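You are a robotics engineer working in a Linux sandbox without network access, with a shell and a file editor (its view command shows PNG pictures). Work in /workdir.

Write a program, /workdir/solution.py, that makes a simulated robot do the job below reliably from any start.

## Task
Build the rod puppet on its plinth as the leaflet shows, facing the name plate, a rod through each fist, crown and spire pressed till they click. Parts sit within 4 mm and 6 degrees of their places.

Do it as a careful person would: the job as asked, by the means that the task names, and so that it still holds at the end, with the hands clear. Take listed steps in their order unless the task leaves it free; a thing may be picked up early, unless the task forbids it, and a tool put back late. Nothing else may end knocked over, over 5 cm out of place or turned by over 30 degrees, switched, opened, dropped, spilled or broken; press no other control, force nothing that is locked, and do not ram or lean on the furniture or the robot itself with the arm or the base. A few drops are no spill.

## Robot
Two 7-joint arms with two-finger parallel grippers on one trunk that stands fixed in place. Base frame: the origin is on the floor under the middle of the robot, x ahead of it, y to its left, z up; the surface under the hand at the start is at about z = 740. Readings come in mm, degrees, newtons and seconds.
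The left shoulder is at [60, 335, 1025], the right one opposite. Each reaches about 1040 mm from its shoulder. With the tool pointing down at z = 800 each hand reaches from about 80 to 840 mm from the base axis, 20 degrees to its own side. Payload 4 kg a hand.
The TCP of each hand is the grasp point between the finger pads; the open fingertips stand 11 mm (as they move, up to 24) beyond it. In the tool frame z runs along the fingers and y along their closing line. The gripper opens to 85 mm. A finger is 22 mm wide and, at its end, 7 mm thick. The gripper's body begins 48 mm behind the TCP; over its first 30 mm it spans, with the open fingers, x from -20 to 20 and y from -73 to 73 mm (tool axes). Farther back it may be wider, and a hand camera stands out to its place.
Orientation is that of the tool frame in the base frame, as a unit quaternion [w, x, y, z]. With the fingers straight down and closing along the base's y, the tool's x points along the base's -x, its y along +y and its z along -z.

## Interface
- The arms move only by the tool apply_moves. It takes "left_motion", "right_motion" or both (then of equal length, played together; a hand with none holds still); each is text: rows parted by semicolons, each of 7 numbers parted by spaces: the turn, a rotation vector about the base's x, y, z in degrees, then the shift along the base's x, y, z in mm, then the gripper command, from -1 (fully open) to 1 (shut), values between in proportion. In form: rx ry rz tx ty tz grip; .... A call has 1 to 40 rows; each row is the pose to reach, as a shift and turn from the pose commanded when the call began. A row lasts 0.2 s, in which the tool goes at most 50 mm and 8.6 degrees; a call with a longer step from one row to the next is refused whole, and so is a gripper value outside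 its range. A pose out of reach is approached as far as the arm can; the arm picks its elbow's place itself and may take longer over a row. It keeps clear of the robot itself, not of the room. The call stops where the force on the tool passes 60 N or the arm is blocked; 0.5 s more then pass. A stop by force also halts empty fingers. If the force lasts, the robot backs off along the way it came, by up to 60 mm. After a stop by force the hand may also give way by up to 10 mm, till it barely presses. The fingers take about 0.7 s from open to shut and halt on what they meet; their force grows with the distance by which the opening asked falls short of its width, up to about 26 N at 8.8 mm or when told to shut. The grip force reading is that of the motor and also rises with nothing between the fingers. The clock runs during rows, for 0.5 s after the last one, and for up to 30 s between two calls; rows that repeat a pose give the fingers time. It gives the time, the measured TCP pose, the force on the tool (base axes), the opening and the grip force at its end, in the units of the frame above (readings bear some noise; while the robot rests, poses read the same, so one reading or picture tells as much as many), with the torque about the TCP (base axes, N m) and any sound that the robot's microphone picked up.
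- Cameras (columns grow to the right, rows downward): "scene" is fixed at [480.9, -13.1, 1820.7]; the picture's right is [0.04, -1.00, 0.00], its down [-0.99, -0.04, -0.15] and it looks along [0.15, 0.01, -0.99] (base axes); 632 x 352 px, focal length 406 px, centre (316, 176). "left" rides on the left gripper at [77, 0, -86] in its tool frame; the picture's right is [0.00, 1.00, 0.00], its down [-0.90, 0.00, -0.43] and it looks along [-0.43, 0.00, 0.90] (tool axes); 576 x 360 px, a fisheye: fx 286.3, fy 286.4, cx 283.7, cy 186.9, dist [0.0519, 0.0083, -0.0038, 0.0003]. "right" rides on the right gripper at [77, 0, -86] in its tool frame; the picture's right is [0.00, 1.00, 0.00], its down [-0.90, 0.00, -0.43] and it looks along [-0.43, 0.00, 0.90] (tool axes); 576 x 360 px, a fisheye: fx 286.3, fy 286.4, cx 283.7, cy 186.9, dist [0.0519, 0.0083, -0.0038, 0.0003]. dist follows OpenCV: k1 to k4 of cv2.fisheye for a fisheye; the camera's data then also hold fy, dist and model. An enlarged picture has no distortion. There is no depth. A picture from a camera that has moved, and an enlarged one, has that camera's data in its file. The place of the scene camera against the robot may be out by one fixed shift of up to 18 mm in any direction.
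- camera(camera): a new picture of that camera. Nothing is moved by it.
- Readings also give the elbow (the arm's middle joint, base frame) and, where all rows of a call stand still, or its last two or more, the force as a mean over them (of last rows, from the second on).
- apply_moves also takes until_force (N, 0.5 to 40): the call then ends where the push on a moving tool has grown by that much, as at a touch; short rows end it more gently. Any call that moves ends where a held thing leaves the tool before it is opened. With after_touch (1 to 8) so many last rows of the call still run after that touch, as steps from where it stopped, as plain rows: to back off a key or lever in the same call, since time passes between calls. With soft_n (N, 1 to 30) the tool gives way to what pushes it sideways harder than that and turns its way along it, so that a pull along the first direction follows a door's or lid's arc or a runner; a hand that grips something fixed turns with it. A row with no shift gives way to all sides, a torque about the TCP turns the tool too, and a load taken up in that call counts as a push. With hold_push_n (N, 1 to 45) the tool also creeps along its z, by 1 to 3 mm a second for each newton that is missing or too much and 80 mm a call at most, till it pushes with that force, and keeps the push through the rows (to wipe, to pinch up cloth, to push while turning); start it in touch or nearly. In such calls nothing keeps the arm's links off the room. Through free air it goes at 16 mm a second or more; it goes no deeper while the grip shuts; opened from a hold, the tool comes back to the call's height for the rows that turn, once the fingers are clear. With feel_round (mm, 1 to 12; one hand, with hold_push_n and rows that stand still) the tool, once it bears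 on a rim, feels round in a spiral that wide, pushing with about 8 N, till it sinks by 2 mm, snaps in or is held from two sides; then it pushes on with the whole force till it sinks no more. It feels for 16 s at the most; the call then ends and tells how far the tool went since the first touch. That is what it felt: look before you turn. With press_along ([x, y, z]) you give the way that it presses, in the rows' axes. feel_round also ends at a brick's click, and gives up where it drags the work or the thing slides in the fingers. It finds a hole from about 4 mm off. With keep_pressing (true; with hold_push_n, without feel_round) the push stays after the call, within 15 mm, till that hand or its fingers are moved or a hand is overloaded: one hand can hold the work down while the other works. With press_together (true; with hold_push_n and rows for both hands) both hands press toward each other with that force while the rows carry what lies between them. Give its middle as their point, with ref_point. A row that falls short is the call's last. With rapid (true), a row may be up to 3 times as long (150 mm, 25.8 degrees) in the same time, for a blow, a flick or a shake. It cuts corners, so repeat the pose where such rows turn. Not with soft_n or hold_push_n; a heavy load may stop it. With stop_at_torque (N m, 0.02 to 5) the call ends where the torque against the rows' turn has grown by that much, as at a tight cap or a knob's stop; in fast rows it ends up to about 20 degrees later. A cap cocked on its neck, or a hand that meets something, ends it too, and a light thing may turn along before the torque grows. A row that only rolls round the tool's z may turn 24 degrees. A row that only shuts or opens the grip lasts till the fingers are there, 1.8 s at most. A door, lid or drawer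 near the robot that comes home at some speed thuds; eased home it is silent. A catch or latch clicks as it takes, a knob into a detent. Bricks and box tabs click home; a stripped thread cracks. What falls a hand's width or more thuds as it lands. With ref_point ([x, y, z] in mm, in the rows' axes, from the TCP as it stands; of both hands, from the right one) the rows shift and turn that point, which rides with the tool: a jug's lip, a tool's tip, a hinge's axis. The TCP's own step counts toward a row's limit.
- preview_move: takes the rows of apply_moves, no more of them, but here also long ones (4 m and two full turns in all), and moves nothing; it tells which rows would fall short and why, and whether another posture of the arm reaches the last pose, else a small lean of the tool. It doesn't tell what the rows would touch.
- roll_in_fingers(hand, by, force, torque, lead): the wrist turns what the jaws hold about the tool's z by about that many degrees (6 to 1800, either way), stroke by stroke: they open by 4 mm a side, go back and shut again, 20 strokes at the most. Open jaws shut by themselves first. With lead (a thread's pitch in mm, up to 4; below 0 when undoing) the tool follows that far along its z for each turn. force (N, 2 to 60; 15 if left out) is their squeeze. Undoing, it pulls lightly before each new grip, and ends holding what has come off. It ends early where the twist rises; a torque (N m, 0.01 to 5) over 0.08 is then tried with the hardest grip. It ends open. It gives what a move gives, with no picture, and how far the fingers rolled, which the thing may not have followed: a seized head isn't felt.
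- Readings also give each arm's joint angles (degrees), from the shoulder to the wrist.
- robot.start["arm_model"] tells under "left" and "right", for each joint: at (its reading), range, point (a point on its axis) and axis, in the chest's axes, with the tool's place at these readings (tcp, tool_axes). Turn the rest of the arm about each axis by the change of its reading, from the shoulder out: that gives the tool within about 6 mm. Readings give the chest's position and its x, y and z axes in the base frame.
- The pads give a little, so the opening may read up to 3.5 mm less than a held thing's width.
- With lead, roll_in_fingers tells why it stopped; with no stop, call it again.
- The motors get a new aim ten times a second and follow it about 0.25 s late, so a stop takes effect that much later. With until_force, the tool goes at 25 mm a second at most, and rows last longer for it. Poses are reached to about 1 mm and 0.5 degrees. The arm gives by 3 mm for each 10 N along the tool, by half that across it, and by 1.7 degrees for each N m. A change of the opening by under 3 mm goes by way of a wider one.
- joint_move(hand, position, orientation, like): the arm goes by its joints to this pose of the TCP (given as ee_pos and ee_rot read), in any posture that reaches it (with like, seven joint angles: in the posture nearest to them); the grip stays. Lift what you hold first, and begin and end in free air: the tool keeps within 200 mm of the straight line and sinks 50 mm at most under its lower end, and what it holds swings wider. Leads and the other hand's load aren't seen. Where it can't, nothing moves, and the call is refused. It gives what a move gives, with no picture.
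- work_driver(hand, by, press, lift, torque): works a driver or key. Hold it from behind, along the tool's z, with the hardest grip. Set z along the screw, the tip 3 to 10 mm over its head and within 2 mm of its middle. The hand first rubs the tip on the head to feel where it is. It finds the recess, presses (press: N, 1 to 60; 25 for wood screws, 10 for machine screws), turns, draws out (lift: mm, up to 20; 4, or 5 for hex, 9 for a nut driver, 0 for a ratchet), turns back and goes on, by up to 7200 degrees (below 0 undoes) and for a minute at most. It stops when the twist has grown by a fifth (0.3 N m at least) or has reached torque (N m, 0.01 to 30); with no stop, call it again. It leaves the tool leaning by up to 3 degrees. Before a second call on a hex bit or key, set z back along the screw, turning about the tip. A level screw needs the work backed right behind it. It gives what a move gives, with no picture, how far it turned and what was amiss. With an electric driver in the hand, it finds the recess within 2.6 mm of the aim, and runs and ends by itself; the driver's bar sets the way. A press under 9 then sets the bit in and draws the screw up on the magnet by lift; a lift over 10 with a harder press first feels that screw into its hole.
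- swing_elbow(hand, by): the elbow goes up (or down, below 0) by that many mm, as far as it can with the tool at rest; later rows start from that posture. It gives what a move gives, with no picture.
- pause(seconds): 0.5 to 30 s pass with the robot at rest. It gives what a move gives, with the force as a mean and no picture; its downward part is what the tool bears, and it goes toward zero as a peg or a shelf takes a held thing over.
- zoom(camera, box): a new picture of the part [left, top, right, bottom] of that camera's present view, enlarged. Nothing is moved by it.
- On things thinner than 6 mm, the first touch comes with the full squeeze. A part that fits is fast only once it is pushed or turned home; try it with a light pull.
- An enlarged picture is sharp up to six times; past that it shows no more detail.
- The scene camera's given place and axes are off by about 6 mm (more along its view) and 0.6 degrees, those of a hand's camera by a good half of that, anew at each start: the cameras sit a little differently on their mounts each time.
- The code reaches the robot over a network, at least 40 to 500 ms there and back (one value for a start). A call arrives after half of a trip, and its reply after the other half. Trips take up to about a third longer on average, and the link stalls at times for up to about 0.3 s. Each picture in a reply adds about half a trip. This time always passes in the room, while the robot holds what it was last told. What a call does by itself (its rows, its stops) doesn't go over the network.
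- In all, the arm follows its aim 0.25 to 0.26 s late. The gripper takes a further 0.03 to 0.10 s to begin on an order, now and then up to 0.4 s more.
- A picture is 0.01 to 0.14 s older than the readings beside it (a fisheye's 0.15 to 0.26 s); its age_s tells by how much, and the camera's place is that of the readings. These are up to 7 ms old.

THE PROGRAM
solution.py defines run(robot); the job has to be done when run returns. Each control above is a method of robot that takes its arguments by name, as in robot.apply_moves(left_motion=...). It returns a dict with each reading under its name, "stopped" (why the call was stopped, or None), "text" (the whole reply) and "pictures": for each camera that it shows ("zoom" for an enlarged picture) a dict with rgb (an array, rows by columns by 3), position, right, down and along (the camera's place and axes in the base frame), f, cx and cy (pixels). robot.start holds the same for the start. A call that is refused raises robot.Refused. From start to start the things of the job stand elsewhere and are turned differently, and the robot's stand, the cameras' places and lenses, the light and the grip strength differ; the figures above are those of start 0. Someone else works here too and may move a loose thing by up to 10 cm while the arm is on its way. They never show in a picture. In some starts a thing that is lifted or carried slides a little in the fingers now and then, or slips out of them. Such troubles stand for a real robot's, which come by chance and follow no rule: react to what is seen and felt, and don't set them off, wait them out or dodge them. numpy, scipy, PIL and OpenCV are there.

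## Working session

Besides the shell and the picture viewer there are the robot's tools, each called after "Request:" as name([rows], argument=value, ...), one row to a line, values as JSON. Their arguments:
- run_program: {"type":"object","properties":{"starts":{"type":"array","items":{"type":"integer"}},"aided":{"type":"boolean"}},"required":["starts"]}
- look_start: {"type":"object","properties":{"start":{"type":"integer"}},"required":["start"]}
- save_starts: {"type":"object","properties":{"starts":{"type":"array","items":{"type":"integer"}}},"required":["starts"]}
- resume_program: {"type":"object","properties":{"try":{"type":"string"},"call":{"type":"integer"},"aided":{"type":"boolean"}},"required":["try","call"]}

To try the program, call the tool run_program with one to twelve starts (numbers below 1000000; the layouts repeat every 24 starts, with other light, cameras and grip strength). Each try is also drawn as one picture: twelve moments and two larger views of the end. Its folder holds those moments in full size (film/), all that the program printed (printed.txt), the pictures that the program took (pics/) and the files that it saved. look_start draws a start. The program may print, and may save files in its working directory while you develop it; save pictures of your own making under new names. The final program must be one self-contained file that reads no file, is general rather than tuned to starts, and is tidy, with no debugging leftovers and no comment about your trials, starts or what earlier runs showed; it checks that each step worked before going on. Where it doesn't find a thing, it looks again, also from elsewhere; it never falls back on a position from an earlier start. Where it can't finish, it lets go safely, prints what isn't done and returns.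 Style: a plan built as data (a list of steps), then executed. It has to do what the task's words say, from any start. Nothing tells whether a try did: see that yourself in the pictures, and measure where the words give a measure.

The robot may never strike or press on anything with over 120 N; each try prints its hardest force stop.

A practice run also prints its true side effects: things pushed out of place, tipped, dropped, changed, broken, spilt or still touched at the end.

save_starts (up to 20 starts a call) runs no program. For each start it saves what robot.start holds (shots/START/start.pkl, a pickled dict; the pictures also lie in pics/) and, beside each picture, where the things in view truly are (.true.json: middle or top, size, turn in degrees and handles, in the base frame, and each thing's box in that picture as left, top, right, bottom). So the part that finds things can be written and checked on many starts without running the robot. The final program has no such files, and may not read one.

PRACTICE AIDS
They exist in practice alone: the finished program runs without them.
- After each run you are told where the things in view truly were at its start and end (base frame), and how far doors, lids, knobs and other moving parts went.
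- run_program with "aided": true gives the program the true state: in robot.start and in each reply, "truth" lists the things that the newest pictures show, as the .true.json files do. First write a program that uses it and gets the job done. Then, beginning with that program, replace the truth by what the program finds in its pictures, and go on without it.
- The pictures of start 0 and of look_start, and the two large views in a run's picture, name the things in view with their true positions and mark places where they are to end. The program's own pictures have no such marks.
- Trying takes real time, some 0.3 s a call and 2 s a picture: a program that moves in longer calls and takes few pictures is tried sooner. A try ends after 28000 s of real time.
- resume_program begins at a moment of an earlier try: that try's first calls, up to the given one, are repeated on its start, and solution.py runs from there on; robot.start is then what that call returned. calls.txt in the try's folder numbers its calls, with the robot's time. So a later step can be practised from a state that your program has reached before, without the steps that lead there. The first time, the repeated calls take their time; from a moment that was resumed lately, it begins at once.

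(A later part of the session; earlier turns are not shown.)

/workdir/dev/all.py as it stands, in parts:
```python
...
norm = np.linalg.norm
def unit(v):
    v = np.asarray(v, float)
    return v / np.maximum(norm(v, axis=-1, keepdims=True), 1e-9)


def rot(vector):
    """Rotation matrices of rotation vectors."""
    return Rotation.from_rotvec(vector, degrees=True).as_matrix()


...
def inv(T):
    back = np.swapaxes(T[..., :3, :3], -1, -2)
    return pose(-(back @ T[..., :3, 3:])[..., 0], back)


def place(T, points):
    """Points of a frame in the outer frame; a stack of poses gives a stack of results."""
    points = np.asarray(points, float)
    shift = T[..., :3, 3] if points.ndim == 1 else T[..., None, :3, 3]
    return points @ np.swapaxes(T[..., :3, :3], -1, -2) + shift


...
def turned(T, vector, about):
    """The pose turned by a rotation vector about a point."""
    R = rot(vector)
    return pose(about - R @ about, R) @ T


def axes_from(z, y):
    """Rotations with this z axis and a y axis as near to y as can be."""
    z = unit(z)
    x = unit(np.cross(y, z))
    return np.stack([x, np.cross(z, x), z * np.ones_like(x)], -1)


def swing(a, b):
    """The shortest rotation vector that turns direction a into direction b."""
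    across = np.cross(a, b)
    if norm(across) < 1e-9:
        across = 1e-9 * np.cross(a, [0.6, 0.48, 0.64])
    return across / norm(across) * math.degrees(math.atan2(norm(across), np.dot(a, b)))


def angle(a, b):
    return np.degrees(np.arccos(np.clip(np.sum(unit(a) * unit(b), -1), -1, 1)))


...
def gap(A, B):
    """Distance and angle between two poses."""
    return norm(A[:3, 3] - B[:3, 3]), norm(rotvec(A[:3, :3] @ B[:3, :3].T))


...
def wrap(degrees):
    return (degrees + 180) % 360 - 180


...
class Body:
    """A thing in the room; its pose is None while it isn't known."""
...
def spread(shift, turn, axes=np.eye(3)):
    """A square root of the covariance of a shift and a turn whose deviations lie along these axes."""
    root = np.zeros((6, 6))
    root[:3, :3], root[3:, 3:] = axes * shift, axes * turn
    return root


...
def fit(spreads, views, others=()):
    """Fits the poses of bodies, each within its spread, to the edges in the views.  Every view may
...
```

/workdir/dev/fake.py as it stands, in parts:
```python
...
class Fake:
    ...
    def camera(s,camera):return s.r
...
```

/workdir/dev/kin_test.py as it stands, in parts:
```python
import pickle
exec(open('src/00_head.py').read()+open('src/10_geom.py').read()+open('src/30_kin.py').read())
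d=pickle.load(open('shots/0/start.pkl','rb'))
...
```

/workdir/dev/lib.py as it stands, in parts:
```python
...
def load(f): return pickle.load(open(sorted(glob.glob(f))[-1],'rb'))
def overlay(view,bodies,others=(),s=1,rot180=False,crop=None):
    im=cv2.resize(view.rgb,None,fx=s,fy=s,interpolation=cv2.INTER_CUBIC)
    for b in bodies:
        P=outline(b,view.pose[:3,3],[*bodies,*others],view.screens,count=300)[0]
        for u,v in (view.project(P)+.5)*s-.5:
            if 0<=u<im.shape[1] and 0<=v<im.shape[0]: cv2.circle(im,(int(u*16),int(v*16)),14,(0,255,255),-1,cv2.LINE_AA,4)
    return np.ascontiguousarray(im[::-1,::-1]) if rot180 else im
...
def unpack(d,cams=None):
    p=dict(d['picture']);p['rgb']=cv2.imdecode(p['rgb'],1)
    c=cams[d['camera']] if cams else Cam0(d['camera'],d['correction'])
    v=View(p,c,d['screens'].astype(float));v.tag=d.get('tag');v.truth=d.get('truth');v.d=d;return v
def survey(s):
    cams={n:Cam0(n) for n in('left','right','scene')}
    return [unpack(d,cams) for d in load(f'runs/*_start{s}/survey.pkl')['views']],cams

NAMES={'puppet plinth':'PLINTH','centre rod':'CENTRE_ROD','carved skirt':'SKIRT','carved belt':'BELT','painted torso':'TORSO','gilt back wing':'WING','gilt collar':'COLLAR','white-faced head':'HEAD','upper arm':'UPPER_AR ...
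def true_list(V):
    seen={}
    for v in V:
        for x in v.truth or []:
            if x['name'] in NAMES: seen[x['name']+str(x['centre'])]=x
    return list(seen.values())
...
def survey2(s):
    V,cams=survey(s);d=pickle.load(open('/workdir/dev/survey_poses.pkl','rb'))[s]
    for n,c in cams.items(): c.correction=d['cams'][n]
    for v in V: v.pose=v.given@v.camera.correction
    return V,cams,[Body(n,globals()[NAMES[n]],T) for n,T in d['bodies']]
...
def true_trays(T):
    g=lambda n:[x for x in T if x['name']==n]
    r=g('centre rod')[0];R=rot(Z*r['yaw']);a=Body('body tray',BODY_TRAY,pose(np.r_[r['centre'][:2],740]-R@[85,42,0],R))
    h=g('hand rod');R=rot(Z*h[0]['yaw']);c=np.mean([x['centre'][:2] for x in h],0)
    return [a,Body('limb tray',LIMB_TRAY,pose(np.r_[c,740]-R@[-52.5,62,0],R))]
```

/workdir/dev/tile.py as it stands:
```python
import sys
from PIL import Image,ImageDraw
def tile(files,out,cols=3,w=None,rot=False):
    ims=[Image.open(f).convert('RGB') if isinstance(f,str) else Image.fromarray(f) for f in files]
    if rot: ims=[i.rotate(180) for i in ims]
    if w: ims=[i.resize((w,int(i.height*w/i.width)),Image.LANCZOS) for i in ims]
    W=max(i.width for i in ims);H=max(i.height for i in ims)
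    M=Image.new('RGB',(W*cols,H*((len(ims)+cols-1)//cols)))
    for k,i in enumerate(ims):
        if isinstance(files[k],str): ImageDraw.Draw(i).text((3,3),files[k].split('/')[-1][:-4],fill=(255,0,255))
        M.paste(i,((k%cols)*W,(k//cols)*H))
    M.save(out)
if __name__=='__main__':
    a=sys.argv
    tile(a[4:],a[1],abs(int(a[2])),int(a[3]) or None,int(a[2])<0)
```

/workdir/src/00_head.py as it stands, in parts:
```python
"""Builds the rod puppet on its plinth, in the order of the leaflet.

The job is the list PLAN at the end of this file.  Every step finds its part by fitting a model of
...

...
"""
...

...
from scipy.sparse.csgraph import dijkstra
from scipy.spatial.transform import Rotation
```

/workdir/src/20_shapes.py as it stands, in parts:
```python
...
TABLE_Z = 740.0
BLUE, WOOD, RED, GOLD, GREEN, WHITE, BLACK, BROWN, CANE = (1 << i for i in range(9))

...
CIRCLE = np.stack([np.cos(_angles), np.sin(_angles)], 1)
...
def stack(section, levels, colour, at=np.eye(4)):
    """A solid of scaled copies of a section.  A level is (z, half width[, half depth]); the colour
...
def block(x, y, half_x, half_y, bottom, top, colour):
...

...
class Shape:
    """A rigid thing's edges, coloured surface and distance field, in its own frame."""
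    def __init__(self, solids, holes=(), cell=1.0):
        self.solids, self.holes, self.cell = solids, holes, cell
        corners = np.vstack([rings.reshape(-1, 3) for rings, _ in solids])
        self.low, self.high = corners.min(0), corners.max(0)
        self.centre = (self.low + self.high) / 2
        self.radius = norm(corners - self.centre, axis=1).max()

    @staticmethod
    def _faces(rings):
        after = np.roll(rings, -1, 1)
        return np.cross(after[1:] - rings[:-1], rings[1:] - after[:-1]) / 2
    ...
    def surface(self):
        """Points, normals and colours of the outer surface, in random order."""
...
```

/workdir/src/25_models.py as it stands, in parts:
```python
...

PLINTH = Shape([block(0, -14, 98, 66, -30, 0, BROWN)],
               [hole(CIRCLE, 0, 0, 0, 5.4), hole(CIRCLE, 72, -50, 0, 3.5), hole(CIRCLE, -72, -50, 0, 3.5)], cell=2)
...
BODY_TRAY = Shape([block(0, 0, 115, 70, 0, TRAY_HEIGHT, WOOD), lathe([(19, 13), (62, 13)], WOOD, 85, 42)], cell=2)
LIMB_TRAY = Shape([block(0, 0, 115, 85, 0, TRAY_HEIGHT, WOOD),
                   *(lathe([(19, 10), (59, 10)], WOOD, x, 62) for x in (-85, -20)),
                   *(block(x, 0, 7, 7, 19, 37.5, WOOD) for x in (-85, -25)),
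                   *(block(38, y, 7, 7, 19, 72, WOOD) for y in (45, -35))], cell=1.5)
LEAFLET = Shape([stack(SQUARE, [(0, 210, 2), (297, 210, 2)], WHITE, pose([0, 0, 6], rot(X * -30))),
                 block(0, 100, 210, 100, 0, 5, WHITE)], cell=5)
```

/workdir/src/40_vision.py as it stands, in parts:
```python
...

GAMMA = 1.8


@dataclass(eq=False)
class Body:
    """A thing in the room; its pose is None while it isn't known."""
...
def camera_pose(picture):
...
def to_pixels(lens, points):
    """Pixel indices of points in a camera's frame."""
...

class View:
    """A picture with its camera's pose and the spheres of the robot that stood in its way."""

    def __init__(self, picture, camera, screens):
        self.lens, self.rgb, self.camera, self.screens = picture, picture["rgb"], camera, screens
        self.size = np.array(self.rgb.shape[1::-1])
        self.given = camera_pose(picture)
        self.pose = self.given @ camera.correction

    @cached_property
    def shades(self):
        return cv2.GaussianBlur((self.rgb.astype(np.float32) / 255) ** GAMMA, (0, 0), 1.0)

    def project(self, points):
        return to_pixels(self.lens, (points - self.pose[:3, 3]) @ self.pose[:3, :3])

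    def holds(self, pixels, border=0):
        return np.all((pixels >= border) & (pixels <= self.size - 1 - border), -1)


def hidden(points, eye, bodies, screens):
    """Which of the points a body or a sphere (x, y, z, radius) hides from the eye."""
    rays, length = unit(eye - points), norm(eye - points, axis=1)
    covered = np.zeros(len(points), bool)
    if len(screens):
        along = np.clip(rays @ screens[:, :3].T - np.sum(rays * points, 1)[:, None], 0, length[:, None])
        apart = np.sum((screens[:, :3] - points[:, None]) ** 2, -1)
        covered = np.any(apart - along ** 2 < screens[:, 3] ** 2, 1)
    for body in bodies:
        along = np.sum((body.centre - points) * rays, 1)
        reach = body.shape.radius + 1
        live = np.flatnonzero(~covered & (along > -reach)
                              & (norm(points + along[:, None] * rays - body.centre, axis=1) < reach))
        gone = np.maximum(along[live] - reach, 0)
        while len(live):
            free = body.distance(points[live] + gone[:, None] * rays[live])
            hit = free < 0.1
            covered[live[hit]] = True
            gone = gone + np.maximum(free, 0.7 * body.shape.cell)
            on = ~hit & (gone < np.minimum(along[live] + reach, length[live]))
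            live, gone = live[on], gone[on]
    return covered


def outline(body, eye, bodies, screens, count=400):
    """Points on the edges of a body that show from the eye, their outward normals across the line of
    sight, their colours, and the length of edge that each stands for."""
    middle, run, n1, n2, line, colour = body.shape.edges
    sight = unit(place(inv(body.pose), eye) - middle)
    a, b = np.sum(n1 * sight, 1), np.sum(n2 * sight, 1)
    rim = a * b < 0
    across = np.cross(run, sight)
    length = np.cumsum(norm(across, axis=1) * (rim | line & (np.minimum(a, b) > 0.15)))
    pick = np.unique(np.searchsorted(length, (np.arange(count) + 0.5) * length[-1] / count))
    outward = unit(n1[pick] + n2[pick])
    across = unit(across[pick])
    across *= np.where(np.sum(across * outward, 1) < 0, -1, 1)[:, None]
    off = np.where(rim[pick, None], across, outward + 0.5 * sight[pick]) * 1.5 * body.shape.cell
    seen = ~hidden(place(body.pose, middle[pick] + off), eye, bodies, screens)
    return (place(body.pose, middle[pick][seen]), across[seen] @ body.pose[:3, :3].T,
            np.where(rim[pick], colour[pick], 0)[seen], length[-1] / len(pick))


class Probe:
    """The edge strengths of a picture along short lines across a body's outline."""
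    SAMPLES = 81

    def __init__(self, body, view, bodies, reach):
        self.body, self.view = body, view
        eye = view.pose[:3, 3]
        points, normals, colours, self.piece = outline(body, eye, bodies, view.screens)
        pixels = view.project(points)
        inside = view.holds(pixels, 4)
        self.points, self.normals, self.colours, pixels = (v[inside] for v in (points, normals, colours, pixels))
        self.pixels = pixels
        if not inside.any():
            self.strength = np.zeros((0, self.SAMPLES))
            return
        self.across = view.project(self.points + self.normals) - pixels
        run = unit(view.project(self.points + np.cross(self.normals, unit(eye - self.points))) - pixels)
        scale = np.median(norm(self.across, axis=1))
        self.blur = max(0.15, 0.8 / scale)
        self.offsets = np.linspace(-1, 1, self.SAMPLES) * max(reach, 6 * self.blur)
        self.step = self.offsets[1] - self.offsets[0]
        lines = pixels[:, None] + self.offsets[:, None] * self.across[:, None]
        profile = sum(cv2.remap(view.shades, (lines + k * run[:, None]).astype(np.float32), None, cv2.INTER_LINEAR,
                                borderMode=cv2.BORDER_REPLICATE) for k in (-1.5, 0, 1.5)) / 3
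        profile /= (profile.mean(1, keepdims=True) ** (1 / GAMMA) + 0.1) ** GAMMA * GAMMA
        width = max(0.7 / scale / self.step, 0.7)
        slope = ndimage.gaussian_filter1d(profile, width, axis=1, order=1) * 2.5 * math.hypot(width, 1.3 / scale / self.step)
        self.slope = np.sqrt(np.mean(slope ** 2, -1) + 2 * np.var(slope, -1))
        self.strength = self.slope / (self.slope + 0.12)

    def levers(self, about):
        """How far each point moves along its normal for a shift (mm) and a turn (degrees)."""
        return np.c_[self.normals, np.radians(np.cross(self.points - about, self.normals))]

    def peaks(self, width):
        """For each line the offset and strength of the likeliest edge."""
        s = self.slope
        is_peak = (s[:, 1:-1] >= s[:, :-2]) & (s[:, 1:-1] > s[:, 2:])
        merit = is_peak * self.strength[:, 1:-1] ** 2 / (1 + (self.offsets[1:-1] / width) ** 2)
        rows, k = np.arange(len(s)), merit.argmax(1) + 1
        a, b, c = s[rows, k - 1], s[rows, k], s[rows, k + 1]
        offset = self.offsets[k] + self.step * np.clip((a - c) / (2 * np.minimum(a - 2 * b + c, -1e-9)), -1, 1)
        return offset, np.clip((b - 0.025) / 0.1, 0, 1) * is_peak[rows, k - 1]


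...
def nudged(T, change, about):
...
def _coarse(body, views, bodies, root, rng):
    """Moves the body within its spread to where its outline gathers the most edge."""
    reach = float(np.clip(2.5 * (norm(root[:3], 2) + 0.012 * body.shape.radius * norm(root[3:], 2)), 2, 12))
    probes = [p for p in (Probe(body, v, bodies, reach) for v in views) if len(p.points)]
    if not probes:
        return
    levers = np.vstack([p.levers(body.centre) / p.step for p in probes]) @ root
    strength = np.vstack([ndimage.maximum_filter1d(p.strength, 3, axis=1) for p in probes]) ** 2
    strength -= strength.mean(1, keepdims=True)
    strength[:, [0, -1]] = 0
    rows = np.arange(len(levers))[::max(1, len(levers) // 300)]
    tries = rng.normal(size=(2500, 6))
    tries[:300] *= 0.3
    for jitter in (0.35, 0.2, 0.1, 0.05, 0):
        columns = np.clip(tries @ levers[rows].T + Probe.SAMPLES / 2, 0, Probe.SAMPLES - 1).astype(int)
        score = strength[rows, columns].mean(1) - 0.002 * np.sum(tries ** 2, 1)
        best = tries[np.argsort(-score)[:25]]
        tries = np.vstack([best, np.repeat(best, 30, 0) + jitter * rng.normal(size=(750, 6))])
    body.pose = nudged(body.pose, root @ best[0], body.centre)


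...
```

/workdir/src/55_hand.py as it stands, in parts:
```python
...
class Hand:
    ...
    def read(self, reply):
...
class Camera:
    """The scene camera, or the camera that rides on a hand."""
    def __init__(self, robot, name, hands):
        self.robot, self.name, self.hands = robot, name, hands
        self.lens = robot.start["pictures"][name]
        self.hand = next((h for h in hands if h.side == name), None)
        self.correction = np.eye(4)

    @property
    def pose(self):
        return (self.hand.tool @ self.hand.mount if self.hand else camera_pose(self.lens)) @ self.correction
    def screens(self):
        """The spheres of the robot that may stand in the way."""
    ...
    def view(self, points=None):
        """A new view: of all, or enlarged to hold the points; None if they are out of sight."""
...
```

```bash
cd /workdir && python3 - <<'E'
s=open('src/40_vision.py').read()
i=s.index("class View:");j=s.index("def hidden(")
s=s[:i]+'''# Each colour as a line from its lit to its shaded look: log red/green, log green/blue and log
# brightness, all against those of the table top.
PALETTE = [(BLUE, (0, 0, 0.2), (0.03, 0.03, -0.7)), (WOOD, (0.26, 0.37, 0.55), (0.33, 0.5, -0.4)),
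           (RED, (0.55, 0.11, 0.35), (1.0, 0.16, -0.2)), (RED, (0.9, 0.12, -0.9), (1.35, 0.25, -0.3)),
           (GOLD, (0.31, 0.62, 0.45), (0.42, 1.3, 0)), (GOLD, (0.38, 0.8, -0.4), (0.5, 1.3, -0.5)),
           (GREEN, (-0.08, 0.22, -0.1), (-0.28, 0.4, -0.6)), (GREEN, (-0.18, 0.35, -0.8), (0.12, 0.56, -0.9)),
           (WHITE, (0.16, 0.17, 0.75), (0.27, 0.35, -0.15)), (BLACK, (0.17, 0.12, -0.45), (0.22, 0.2, -1.4)),
           (BROWN, (0.48, 0.3, 0), (0.64, 0.6, -0.4)), (BROWN, (0.55, 0.35, -0.7), (0.7, 0.55, -1.1)),
           (CANE, (0.28, 0.48, 0.4), (0.37, 0.7, -0.5))]


def tone(rgb):
    r, g, b = np.moveaxis(np.log(np.asarray(rgb, np.float32) + 8), -1, 0)
    return np.stack([r - g, g - b, (r + g + b) / 3], -1)


def colour_table(table_tone):
    """For every rgb // 4, the colours that it may be under the light that gives the table this tone."""
    scale = np.array([0.05, 0.07, 0.3], np.float32)
    tones = (tone(np.indices((64,) * 3).reshape(3, -1).T * 4 + 1.5) - table_tone.astype(np.float32)) / scale
    misses = []
    for _, lit, shaded in PALETTE:
        start, run = np.float32(lit) / scale, np.float32(np.subtract(shaded, lit)) / scale
        misses.append(norm(tones - start - np.clip((tones - start) @ run / (run @ run), 0, 1)[:, None] * run, axis=1))
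    likely = np.array(misses) < np.minimum(np.min(misses, 0) + 0.7, 5)
    bits = np.array([colour for colour, _, _ in PALETTE], np.uint16)[:, None]
    return (np.bitwise_or.reduce(likely * bits) | np.uint16(SEEN)).reshape(64, 64, 64)


class View:
    """A picture with its camera and the spheres of the robot that stood in its way."""

    def __init__(self, picture, camera, screens):
        self.lens, self.rgb, self.camera = picture, picture["rgb"], camera
        self.size = np.array(self.rgb.shape[1::-1])
        self.given = camera_pose(picture)
        self.pose = self.given @ camera.correction
        corner = angle(self.ray([-0.5, -0.5]), self.ray(self.size / 2)) + 8
        rays = screens[:, :3] - self.eye
        spans = np.degrees(np.arcsin(np.minimum(screens[:, 3] / norm(rays, axis=1), 1)))
        self.screens = screens[angle(rays, self.ray(self.size / 2)) < corner + spans]

    @property
    def eye(self):
        return self.pose[:3, 3]

    def ray(self, pixel):
        """The rough direction in which a pixel looks."""
        offset = (np.asarray(pixel) - [self.lens["cx"], self.lens["cy"]]) / self.lens["f"]
        depth = norm(offset) / np.tan(norm(offset) + 1e-9) if self.lens.get("model") == "fisheye" else 1
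        return self.pose[:3, :3] @ unit([*offset, depth + 1e-9])

    def project(self, points):
        return to_pixels(self.lens, (points - self.eye) @ self.pose[:3, :3])

    def holds(self, pixels, border=0):
        return np.all((pixels >= border) & (pixels <= self.size - 1 - border), -1)

    def table_tones(self):
        spots = np.stack(np.meshgrid(np.arange(520, 880, 12), np.arange(-520, 450, 12), TABLE_Z), -1).reshape(-1, 3)
        pixels = np.rint(self.project(spots)).astype(int)
        columns, rows = pixels[self.holds(pixels)].T
        return tone(self.rgb[rows, columns])

    @cached_property
    def colours(self):
        """The colours that each pixel may be; 0 where the robot covers it."""
        r, g, b = np.moveaxis(cv2.GaussianBlur(self.rgb, (0, 0), 0.7) // 4, -1, 0)
        colours = self.camera.colour_table[r, g, b]
        for x, y, z, radius in self.screens:
            ray = np.array([x, y, z]) - self.eye
            if angle(ray, self.pose[:3, 2]) + math.degrees(radius / norm(ray)) < 80:
                rim = self.project([x, y, z] + 1.1 * radius * CIRCLE[::4] @ axes_from(ray, [0.6, 0.48, 0.64]).T[:2])
                cv2.fillConvexPoly(colours, np.rint(rim).astype(np.int32), 0)
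        return colours

    def colours_without(self, bodies):
        """The pixels' colours, but 0 where one of these bodies accounts for them."""
        colours = self.colours.copy()
        for body in bodies:
            for rings, bands in body.shape.solids:
                corners = place(body.pose, rings.reshape(-1, 3))
                if angle(corners - self.eye, self.pose[:3, 2]).max() < 80:
                    covered = np.zeros(colours.shape, np.uint8)
                    cv2.fillConvexPoly(covered, cv2.convexHull(np.rint(self.project(corners)).astype(np.int32)), 1)
                    own = np.uint16(np.bitwise_or.reduce(bands))
                    if own != WOOD:
                        colours[(cv2.dilate(covered, np.ones((5, 5))) > 0) & (colours & own > 0)] = 0
        return colours


def sample(image, pixels):
    """The image's values at the nearest pixels; 0 outside."""
    flat = np.clip(pixels, -9, 2000).astype(np.float32).reshape(-1, pixels.shape[-2], 2)
    return np.concatenate([cv2.remap(image, flat[i:i + 30000], None, cv2.INTER_NEAREST)
                           for i in range(0, len(flat), 30000)]).reshape(pixels.shape[:-1])


'''+s[j:]
s=s.replace("GAMMA = 1.0\n\n\n","").replace("GAMMA = 1.8\n\n\n","")
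i=s.index("class Probe:");j=s.index("    def levers(")
s=s[:i]+'''class Probe:
    """The edge strengths of a picture along short lines across a body's outline."""
    SAMPLES = 81

    def __init__(self, body, view, bodies, reach):
        self.points, self.normals, colours, self.piece = outline(body, view, bodies)
        if not len(self.points):
            return
        self.pixels = view.project(self.points)
        self.across = view.project(self.points + self.normals) - self.pixels
        run = unit(view.project(self.points + np.cross(self.normals, unit(view.eye - self.points))) - self.pixels)
        pixel = 1 / np.median(norm(self.across, axis=1))
        self.blur = max(0.15, 0.8 * pixel)
        self.offsets = np.linspace(-1, 1, self.SAMPLES) * (max(reach, 4 * self.blur) + 3 * self.blur)
        self.step = self.offsets[1] - self.offsets[0]
        lines = self.pixels[:, None] + self.offsets[:, None] * self.across[:, None]
        light = sum(LIGHT[cv2.remap(view.rgb, (lines + k * run[:, None]).astype(np.float32), None, cv2.INTER_LINEAR,
                                    borderMode=cv2.BORDER_REPLICATE)] for k in (-2.2, -0.7, 0.7, 2.2)) / 4
        width = max(1.2 * pixel / self.step, 0.8)
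        slope = ndimage.gaussian_filter1d(light, width, axis=1, order=1) * 2.5 * math.hypot(width, 0.9 * pixel / self.step)
        level = ndimage.gaussian_filter1d(light, 4 * width, axis=1)
        slope /= GAMMA * (level ** (1 / GAMMA) + 0.1) ** GAMMA
        self.slope = np.sqrt(np.mean(slope ** 2, -1) + 3 * np.var(slope, -1))
        self.strength = self.slope / (self.slope + 0.12)
        own = (sample(view.colours, lines) & colours[:, None] > 0).astype(np.float32)
        span = max(1, round(1.5 * self.blur / self.step))
        own = np.pad(ndimage.uniform_filter1d(own, 2 * span + 1, axis=1), ((0, 0), (2 * span, 2 * span)), "edge")
        within, without = own[:, :self.SAMPLES], own[:, -self.SAMPLES:]
        self.fitting = np.where(colours[:, None] > 0, 0.25 + 0.75 * within * (1 - 0.5 * without), 0.7)

'''+s[j:]
s=s.replace("class Probe:","GAMMA = 1.8\nLIGHT = (np.arange(256, dtype=np.float32) / 255) ** GAMMA\n\n\nclass Probe:")
s=s.replace("merit = is_peak * self.strength[:, 1:-1] ** 2 / (1 + (self.offsets[1:-1] / width) ** 2)","merit = is_peak * (self.strength * self.fitting)[:, 1:-1] / (1 + (self.offsets[1:-1] / width) ** 2)")
s=s.replace("return offset, np.clip((b - 0.025) / 0.1, 0, 1) * is_peak[rows, k - 1]","trust = np.clip((b - 0.025) / 0.1, 0, 1) * np.minimum(1.6 * self.fitting[rows, k], 1)\n        return offset, trust * is_peak[rows, k - 1]")
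s=s.replace("strength = np.vstack([ndimage.maximum_filter1d(p.strength, 3, axis=1) for p in probes]) ** 2","strength = np.vstack([p.strength * p.fitting for p in probes])")
i=s.index("def outline(");j=s.index("GAMMA = 1.8")
s=s[:i]+'''def outline(body, view, bodies, count=350):
    """Points on the edges of a body that show in a view, their outward normals across the line of
    sight, their colours, and the length of edge that each stands for."""
    middle, run, n1, n2, line, colour = body.shape.edges
    sight = unit(place(inv(body.pose), view.eye) - middle)
    a, b = np.einsum("ij,ij->i", n1, sight), np.einsum("ij,ij->i", n2, sight)
    rim = a * b < 0
    pick = np.flatnonzero(rim | line & (np.minimum(a, b) > 0.02))
    pick = pick[view.holds(view.project(place(body.pose, middle[pick])), 4)]
    if len(pick) < 5:
        return (), (), (), 0
    length = np.cumsum(norm(np.cross(run[pick], sight[pick]), axis=1))
    pick = pick[np.unique(np.searchsorted(length, (np.arange(count) + 0.5) * length[-1] / count))]
    outward = unit(n1[pick] + n2[pick])
    across = unit(np.cross(run[pick], sight[pick]))
    across *= np.where(np.sum(across * outward, 1) < 0, -1, 1)[:, None]
    off = np.where(rim[pick, None], across, outward + 0.5 * sight[pick]) * 1.5 * body.shape.cell
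    seen = pick[keep := ~hidden(place(body.pose, middle[pick] + off), view.eye, bodies, view.screens)]
    return (place(body.pose, middle[seen]), across[keep] @ body.pose[:3, :3].T,
            np.where(rim[seen], colour[seen], 0), length[-1] / len(pick))


'''+s[j:]
s=s.replace('''        along = np.clip(rays @ screens[:, :3].T - np.sum(rays * points, 1)[:, None], 0, length[:, None])
        apart = np.sum((screens[:, :3] - points[:, None]) ** 2, -1)
        covered = np.any(apart - along ** 2 < screens[:, 3] ** 2, 1)
''','''        centres = screens[:, :3] - eye
        along = -rays @ centres.T
        covered = np.any((np.sum(centres ** 2, 1) - along ** 2 < screens[:, 3] ** 2)
                         & (along > 0) & (along < length[:, None] + 0.5 * screens[:, 3]), 1)
''').replace('''        along = np.sum((body.centre - points) * rays, 1)
        reach = body.shape.radius + 1
        live = np.flatnonzero(~covered & (along > -reach)
                              & (norm(points + along[:, None] * rays - body.centre, axis=1) < reach))
''','''        centre, reach = body.centre - eye, body.shape.radius + 1
        along = length + rays @ centre
        live = np.flatnonzero(~covered & (along > -reach) & (centre @ centre - (rays @ centre) ** 2 < reach ** 2))
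''')
i=s.index("    tries = rng.normal(size=(2500, 6))");j=s.index("    body.pose = nudged(body.pose, root @ best[0]")
s=s[:i]+'''    tries = rng.normal(size=(1500, 6)) * rng.uniform(0.1, 1.2, (1500, 1))
    for blur, jitter in ((4, 0.35), (3, 0.2), (2, 0.1), (1, 0.05), (0.7, 0)):
        columns = np.clip(tries @ levers[rows].T + Probe.SAMPLES / 2, 0, Probe.SAMPLES - 1).astype(int)
        soft = ndimage.gaussian_filter1d(ndimage.maximum_filter1d(strength[rows], int(blur + 1), axis=1), blur, axis=1)
        score = soft[np.arange(len(rows)), columns].mean(1) - 0.002 * np.sum(tries ** 2, 1)
        best = tries[np.argsort(-score)[:25]]
        tries = np.vstack([best, np.repeat(best, 30, 0) + jitter * rng.normal(size=(750, 6))])
'''+s[j:]
open('src/40_vision.py','w').write(s)
s=open('src/20_shapes.py').read()
s=s.replace("BROWN, CANE = (1 << i for i in range(9))","BROWN, CANE, SEEN = (1 << i for i in range(10))")
open('src/20_shapes.py','w').write(s)
s=open('src/55_hand.py').read()
s=s.replace('''        self.correction = np.eye(4)

    @property
    def pose''','''        self.correction, self.colour_table = np.eye(4), None

    def balance(self, views):
        """Learns the camera's colours from the table top, the bluest of what it shows."""
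        tones = np.vstack([v.table_tones() for v in views if v.camera is self])
        warmth = tones[:, 0] + tones[:, 1]
        self.colour_table = colour_table(np.median(tones[warmth < np.percentile(warmth, 20) + 0.07], 0))

    @property
    def pose''')
open('src/55_hand.py','w').write(s)
s=open('dev/lib.py').read()
s=s.replace("P=outline(b,view.pose[:3,3],[*bodies,*others],view.screens,count=300)[0]\n","P=outline(b,view,[*bodies,*others],count=300)[0]\n        if not len(P): continue\n")
s=s.replace("    return [unpack(d,cams) for d in load(f'runs/*_start{s}/survey.pkl')['views']],cams","    V=[unpack(d,cams) for d in load(f'runs/*_start{s}/survey.pkl')['views']]\n    for c in cams.values(): Camera.balance(c,V)\n    return V,cams")
s+='''
def label_image(c):
    col={BLUE:(0,90,255),WOOD:(255,170,110),RED:(255,0,0),GOLD:(255,255,0),GREEN:(0,200,0),WHITE:(255,255,255),BLACK:(20,20,20),BROWN:(120,50,0),CANE:(255,0,255)}
    im=np.zeros(c.shape+(3,));n=np.zeros(c.shape+(1,))
    for k,v in col.items(): m=c&k>0;im[m]+=v;n[m]+=1
    im=im/np.maximum(n,1);im[n[...,0]==0]=(0,255,255);im[c==0]=128;return im.astype('u1')
'''
open('dev/lib.py','w').write(s)
E
cat > dev/m2.py <<'E'
from lib import *
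ims=[]
for s,n,t in((19,'right','side1'),(10,'right','mid0'),(3,'left','side3'),(14,'scene','tile2')):
    V,cams,B=survey2(s);v=next(v for v in V if v.tag==t and v.camera.name==n);ims.append((v.rgb,label_image(v.colours)))
tile([x[k] for k in(0,1) for x in ims],'dev/t.png',4,400)
E
time python3 dev/m2.py
```

```text
real	0m8.857s
user	0m7.356s
sys	0m0.849s
```

View /workdir/dev/t.png

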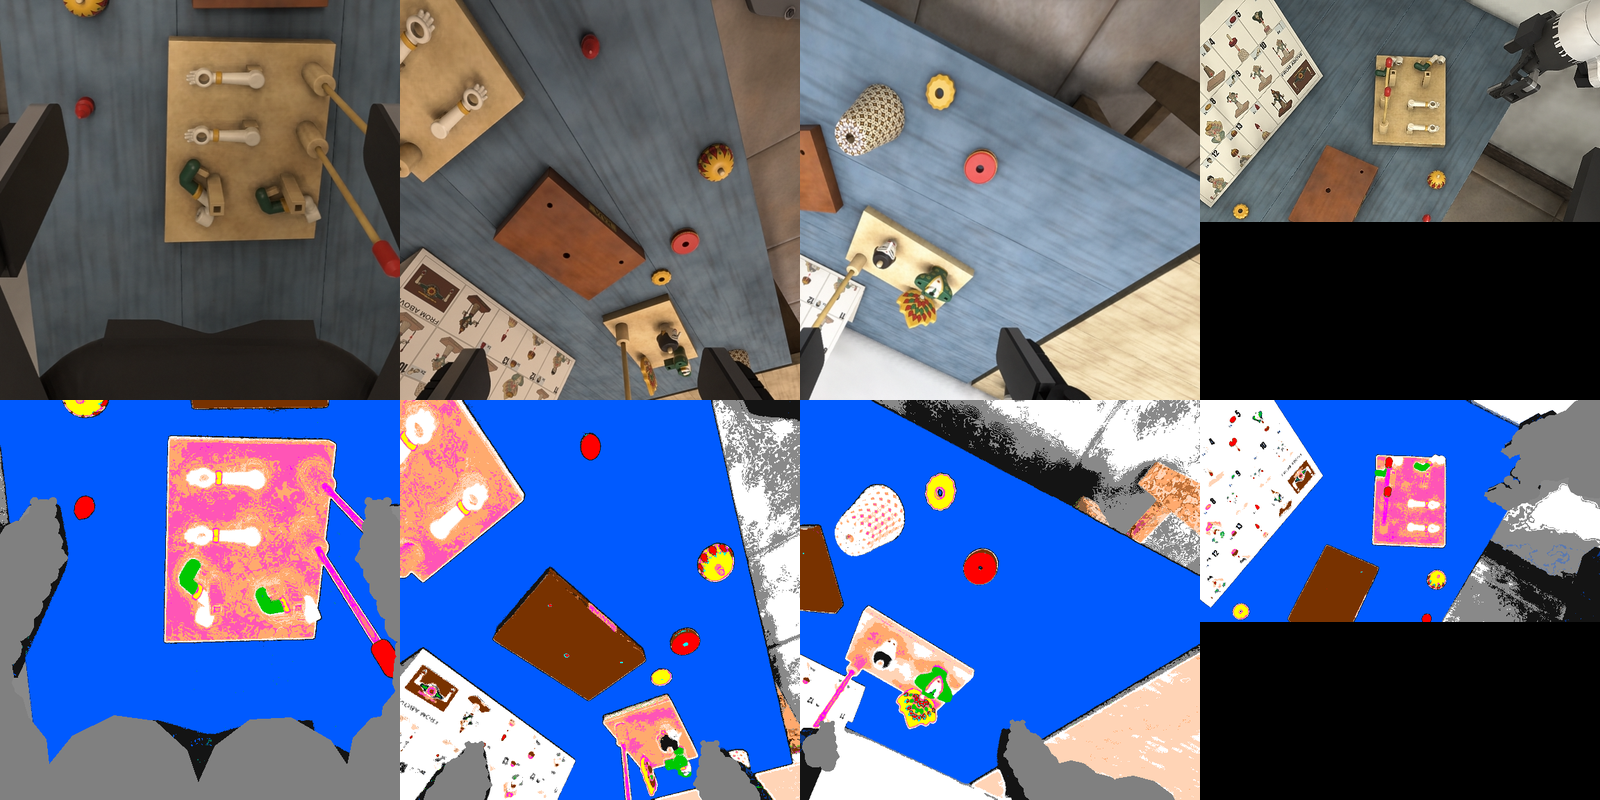

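```bash
cd /workdir && cat > src/45_search.py <<'E'

# ------------------------------------------------------------------------------------ finding things

TABLE_SPOTS = np.stack(np.meshgrid(np.arange(380, 1080, 6.0), np.arange(-700, 590, 6.0), 0), -1).reshape(-1, 3)
UPRIGHT, ANY_WAY = np.array([1, 1, 0.05, 0.02, 0.02, 1]), np.ones(6)


def showing(views, body, most=None):
    """The views that show a body, the sharpest first."""
    def sharpness(view):
        pixels = view.project(place(body.pose, body.shape.surface[0][:40]))
        seen = np.mean(sample(view.colours, pixels) > 0)
        return seen * (seen > 0.3) * view.lens["f"] / norm(body.centre - view.eye)

    return [view for view in sorted(views, key=sharpness, reverse=True)[:most] if sharpness(view) > 0]


class Evidence:
    """The colours in some views, less those that the known bodies account for."""

    def __init__(self, views, known):
        self.views, self.known = views, known
        self.maps = [view.colours_without(known) for view in views]

    def _votes(self, points, colours, normals=None):
        """For sets of points, from -1 to 1, how far the pictures agree that they have these colours."""
        points = points.astype(np.float32)
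        total, count = np.zeros((2, len(points)), np.float32)
        for view, image in zip(self.views, self.maps):
            rows = np.flatnonzero(view.holds(view.project(points[:, 0]), -view.size[0] / 3))
            if len(rows):
                shown = sample(image, view.project(points[rows]))
                counted = shown > 0
                if normals is not None:
                    counted &= np.einsum("ijk,ijk->ij", normals[rows], unit(view.eye - points[rows])) > 0.25
                total[rows] += 2 * np.sum(counted & (shown & colours > 0), 1) - counted.sum(1)
                count[rows] += counted.sum(1)
        return total / (count + 0.12 * points.shape[1] * (1 if normals is not None else 6))

    def agreement(self, shape, poses, count=120):
        points, normals, colours = (v[:count] for v in shape.surface)
        return self._votes(place(poses, points), colours, normals @ np.swapaxes(poses[:, :3, :3], 1, 2))

    def guesses(self, shape, floors, upright, spots=TABLE_SPOTS):
        """Poses that put the shape's most telling colour where the pictures show that colour."""
        rng = np.random.default_rng(0)
        points, normals, colours = shape.surface
        colour = next(c for c in (GREEN, BLACK, RED, GOLD, BROWN, WHITE, CANE, WOOD) if np.mean(colours & c > 0) > 0.06)
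        marks = (points - 2 * normals)[colours & colour > 0][:500]
        if upright:
            turns = rot(Z * rng.uniform(0, 360, (4000, 1)))
        else:
            hull = ConvexHull(shape.cloud)
            faces = hull.points[hull.simplices]
            area = norm(np.cross(faces[:, 1] - faces[:, 0], faces[:, 2] - faces[:, 0]), axis=1)
            resting = np.array([swing(n, -Z) for n in hull.equations[rng.choice(len(area), 300, p=area / area.sum()), :3]])
            turns = np.concatenate([rot(Z * rng.uniform(0, 360, (6000, 1))) @ rot(np.tile(resting, (20, 1))),
                                    Rotation.random(6000, rng).as_matrix()])
        rises = np.percentile(marks[:, 2] - shape.low[2], [30, 85]) if upright else [6, 15, 30]
        anchors = np.vstack([spots + Z * (floor + rise) for floor in floors for rise in rises])
        votes = self._votes(anchors[:, None], colour)
        anchors, votes = anchors[votes >= 0.6 * max(votes.max(), 0)], votes[votes >= 0.6 * max(votes.max(), 0)]
        if not len(anchors):
            return np.zeros((0, 4, 4))
        cell, crowd = np.unique(anchors[:, :2] // 40, axis=0, return_inverse=True, return_counts=True)[1:]
        chance = (votes + 0.01) ** 2 / np.sqrt(crowd[cell.ravel()])
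        anchors = anchors[rng.choice(len(anchors), len(turns), p=chance / chance.sum())]
        poses = pose(anchors - np.einsum("nij,nj->ni", turns, marks[rng.integers(len(marks), size=len(turns))]), turns)
        if upright:
            levels = np.array(floors) - shape.low[2]
            poses[:, 2, 3] = levels[abs(poses[:, 2, 3:] - levels).argmin(1)]
        return poses

    def climb(self, shape, poses, freedom, reach=1.0):
        """The few distinct poses, bred from these, that agree best with the colours."""
        rng = np.random.default_rng(0)
        probes = shape.axis if shape.axis is not None else shape.surface[0][:12]
        scale = reach * freedom * np.repeat([3 + 0.1 * shape.radius, 14], 3)
        for count, keep, jitter in ((24, 60, 1), (40, 40, 0.7), (60, 24, 0.45), (90, 12, 0.3), (120, 6, 0.15), (200, 4, 0)):
            sunk = np.clip(TABLE_Z - 3 - place(poses, shape.surface[0][:60])[..., 2].min(1), 0, None)
            order = np.argsort(0.02 * sunk - self.agreement(shape, poses, count))[:600]
            marks, best = place(poses[order], probes), []
            while len(order) and len(best) < keep:
                best.append(order[0])
                far = norm(marks - marks[0], axis=-1).mean(1) > 2 + 0.15 * shape.radius
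                order, marks = order[far], marks[far]
            poses = parents = poses[best]
            if jitter:
                poses = np.repeat(parents, 900 // keep, 0)
                change = rng.normal(size=(len(poses), 6)) * scale * jitter * rng.uniform(0.3, 1, (len(poses), 1))
                centres, turn = place(poses, shape.centre), rot(change[:, 3:])
                moves = pose(centres + change[:, :3] - np.einsum("nij,nj->ni", turn, centres), turn)
                poses = np.concatenate([parents, moves @ poses])
        return poses

    def weigh(self, body, poses, root):
        """Fits the body from each of the poses, leaves it in the best, and tells how good that is."""
        outcomes = []
        for body.pose in poses:
            views = showing(self.views, body, 4)
            if views and self.agreement(body.shape, body.pose[None])[0] > max([0.15] + [o[1] - 0.25 for o in outcomes]):
                match = fit({body: root}, views, self.known)[body].match
                colour = self.agreement(body.shape, body.pose[None], 300)[0]
                outcomes.append((match + colour / 2, colour, body.pose))
        quality, _, body.pose = max(outcomes, key=lambda o: o[0], default=(0, 0, None))
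        return quality / 1.5
E
python3 - <<'E'
s=open('src/00_head.py').read()
s=s.replace("from scipy.spatial.transform","from scipy.spatial import ConvexHull\nfrom scipy.spatial.transform")
open('src/00_head.py','w').write(s)
s=open('src/20_shapes.py').read()
s=s.replace('''        self.radius = norm(corners - self.centre, axis=1).max()
''','''        self.radius = norm(corners - self.centre, axis=1).max()
        self.round = all(np.ptp(norm(rings[..., :2], axis=-1), axis=1).max() < 1e-6 and rings.shape[1] > 4
                         for rings, _ in solids)
        self.landmarks = np.outer([self.low[2], self.high[2]], Z) if self.round else corners[::len(corners) // 11]
''')
open('src/20_shapes.py','w').write(s)
s=open('src/45_search.py').read()
s=s.replace("        probes = shape.axis if shape.axis is not None else shape.surface[0][:12]\n","").replace("place(poses[order], probes)","place(poses[order], shape.landmarks)")
open('src/45_search.py','w').write(s)
s=open('src/25_models.py').read()
s=s.replace("PLINTH = Shape([block(0, -14, 98, 66, -30, 0, BROWN)],","PLINTH = Shape([block(0, -14, 98, 66, -30, 0, BROWN), block(0, -80, 28, 0.4, -23.5, -6.5, GOLD | CANE | BLACK)],")
open('src/25_models.py','w').write(s)
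E
cat > dev/t9.py <<'E'
from lib import *
def err(b,T):
    c=[x for x in T if x['name']==b.name]
    if not c or b.pose is None: return ''
    x=min(c,key=lambda x:norm(x['centre']-b.centre));R=b.pose[:3,:3]
    return f"d={norm(x['centre']-b.centre):.1f} tilt={angle(R[:,2],Z):.0f}/{x['tilt']}"+('' if b.shape.round else f" yaw={wrap(math.degrees(math.atan2(R[1,0],R[0,0]))-x['yaw']):.0f}")
for s in map(int,sys.argv[1:]):
    V,cams,_=survey2(s);T=true_list(V);V=[v for v in V if v.camera.name!='scene'];known=[];print(s)
    def find(name,shape,floors,upright,twin=False):
        t=time.time();b=Body(name,shape);E=Evidence(V,known);t1=time.time();P=E.guesses(shape,floors,upright);t2=time.time();P=E.climb(shape,P,UPRIGHT if upright else ANY_WAY);t3=time.time()
        a=E.agreement(shape,P)
        if twin: P=[P[0],turned(P[0],Z*180,place(P[0],shape.centre))]
        k=shape.cell;q=E.weigh(b,P,spread([2*k,2*k,1],[.3,.3,2]) if upright else spread([2]*3,[5]*3))
        print(f'  {name:17} q={q:.2f}',a,err(b,T),np.diff([t,t1,t2,t3,time.time()]).round(1),flush=True)
        if b.pose is not None: known.append(b)
        return b
    find('puppet plinth',PLINTH,[740],1,1);find('leaflet',LEAFLET,[740],1);lt=find('limb tray',LIMB_TRAY,[740],1,1);bt=find('body tray',BODY_TRAY,[740],1,1)
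    print('   trays',[np.round(gap(a.pose,b.pose),1) for a,b in zip((bt,lt),true_trays(T))])
    for n in('gilt back wing',):find(n,globals()[NAMES[n]],[746],1)
    for n in('painted torso','white-faced head','centre rod','hand rod','hand rod'):find(n,globals()[NAMES[n]],[760],1)
    for n in('carved skirt','gilt crown','carved belt','gilt collar','crown spire'):find(n,globals()[NAMES[n]],[740],1)
    for n in('upper arm','upper arm','forearm','forearm'):find(n,globals()[NAMES[n]],[740,760],0)
    v=[v for v in V if v.tag in('side1','full1')];tile([overlay(x,known) for x in v],f'dev/t_{s}.png',4,480)
E
python3 dev/t9.py 19 17 | sed 's/np.float64//g'
```

```text
19
  puppet plinth     q=0.93 [0.87 0.89 0.87 0.77] d=0.9 tilt=0/0 yaw=-0 [1.3 0.9 2.6 2.2]
  leaflet           q=0.52 [0.96 0.96 0.95 0.96]  [0.  1.1 2.  4.7]
  limb tray         q=0.39 [0.92 0.92 0.92 0.9 ]  [0.1 3.2 1.8 1.9]
  body tray         q=0.49 [0.93 0.93 0.93 0.93]  [0.1 1.  1.7 1.8]
   trays [array([404.9,  83.1]), array([1019.6,   13.4])]
  gilt back wing    q=0.53 [0.4  0.22 0.24 0.22] d=1.3 tilt=0/0 yaw=-2 [0.2 0.9 2.  4.5]
  painted torso     q=0.72 [0.74 0.71 0.74 0.59] d=3.6 tilt=0/0 yaw=3 [0.2 0.9 2.1 4.3]
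  white-faced head  q=0.40 [0.87 0.86 0.86 0.85] d=968.8 tilt=0/0 yaw=122 [0.2 0.5 1.6 3.9]
  centre rod        q=0.58 [ 0.42 -0.31 -0.4  -0.43] d=1.5 tilt=0/0 [0.4 0.5 1.5 1.3]
  hand rod          q=0.61 [ 0.34  0.28 -0.42 -0.36] d=1.1 tilt=0/0 [0.4 0.5 1.5 2.2]
  hand rod          q=0.62 [ 0.31 -0.29 -0.34 -0.44] d=1.3 tilt=0/0 [0.5 0.3 1.3 1.2]
  carved skirt      q=0.58 [0.96 0.96 0.97 0.97] d=427.8 tilt=1/0 [0.5 1.9 2.  5.3]
  gilt crown        q=0.70 [0.63 0.48 0.53 0.39] d=155.8 tilt=0/0 [0.5 0.6 2.1 3.7]
  carved belt       q=0.20 [0.53 0.49 0.53 0.49] d=484.4 tilt=0/0 [0.6 0.5 2.3 3.9]
  gilt collar       q=0.79 [0.66 0.61 0.51 0.59] d=1.9 tilt=0/0 [0.5 0.4 2.  3.7]
  crown spire       q=0.80 [0.9  0.62 0.59 0.61] d=1.3 tilt=0/0 [0.6 0.4 2.  1. ]
  upper arm         q=0.60 [0.95 0.94 0.92 0.92] d=359.9 tilt=147/90 yaw=31 [0.5 1.2 3.1 3.1]
  upper arm         q=0.46 [0.94 0.93 0.9  0.91] d=548.6 tilt=103/90 yaw=104 [0.7 0.9 2.6 3.4]
  forearm           q=0.44 [0.91 0.9  0.9  0.9 ] d=414.5 tilt=117/3 yaw=114 [0.9 1.4 2.6 2.8]
  forearm           q=0.37 [0.86 0.8  0.87 0.84] d=422.4 tilt=161/3 yaw=-40 [0.8 1.  2.6 3.7]
17
  puppet plinth     q=0.92 [0.92 0.93 0.84 0.8 ] d=2.0 tilt=0/0 yaw=0 [0.8 0.3 2.1 1.4]
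  leaflet           q=0.49 [0.95 0.96 0.96 0.96]  [0.  0.2 1.5 3.6]
  limb tray         q=0.37 [0.93 0.92 0.92 0.92]  [0.1 0.2 1.3 1.2]
  body tray         q=0.46 [0.93 0.94 0.93 0.93]  [0.1 0.2 1.2 1.3]
   trays [array([434.9,  24.4]), array([1079. ,    8.7])]
  gilt back wing    q=0.09 [0.22 0.13 0.13 0.22] d=454.7 tilt=0/0 yaw=-86 [0.1 0.3 1.6 0.9]
  painted torso     q=0.51 [0.77 0.73 0.71 0.57] d=7.8 tilt=0/0 yaw=9 [0.1 0.2 1.6 3.3]
  white-faced head  q=0.37 [0.77 0.7  0.69 0.72] d=683.3 tilt=0/0 yaw=89 [0.2 0.3 1.2 1.8]
  centre rod        q=0.57 [ 0.29  0.15  0.36 -0.18] d=0.9 tilt=0/0 [0.2 0.3 1.5 2.7]
  hand rod          q=0.00 [ 0.01 -0.23 -0.35 -0.36]  [0.3 0.2 1.2 0. ]
  hand rod          q=0.00 [ 0.01 -0.23 -0.35 -0.36]  [0.3 0.3 1.3 0.1]
  carved skirt      q=0.62 [0.97 0.97 0.97 0.97] d=504.2 tilt=0/0 [0.4 0.3 2.  4. ]
  gilt crown        q=0.28 [0.57 0.43 0.43 0.45] d=581.1 tilt=0/0 [0.3 0.2 1.7 1.1]
  carved belt       q=0.65 [0.54 0.33 0.5  0.44] d=3.6 tilt=1/0 [0.4 0.3 1.7 3. ]
  gilt collar       q=0.77 [0.69 0.56 0.62 0.57] d=3.1 tilt=0/0 [0.3 0.2 1.5 2.9]
  crown spire       q=0.75 [0.92 0.64 0.58 0.46] d=2.4 tilt=0/0 [0.5 0.3 1.7 2. ]
  upper arm         q=0.54 [0.93 0.94 0.93 0.94] d=538.9 tilt=124/90 yaw=100 [0.6 1.  2.3 3.1]
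  upper arm         q=0.56 [0.93 0.94 0.93 0.93] d=290.0 tilt=99/90 yaw=104 [0.6 0.8 2.5 2.6]
  forearm           q=0.00 [-0.04 -0.12 -0.1  -0.12]  [0.5 0.8 2.1 0.1]
  forearm           q=0.00 [-0.04 -0.12 -0.1  -0.12]  [0.8 0.9 2.3 0.1]
```

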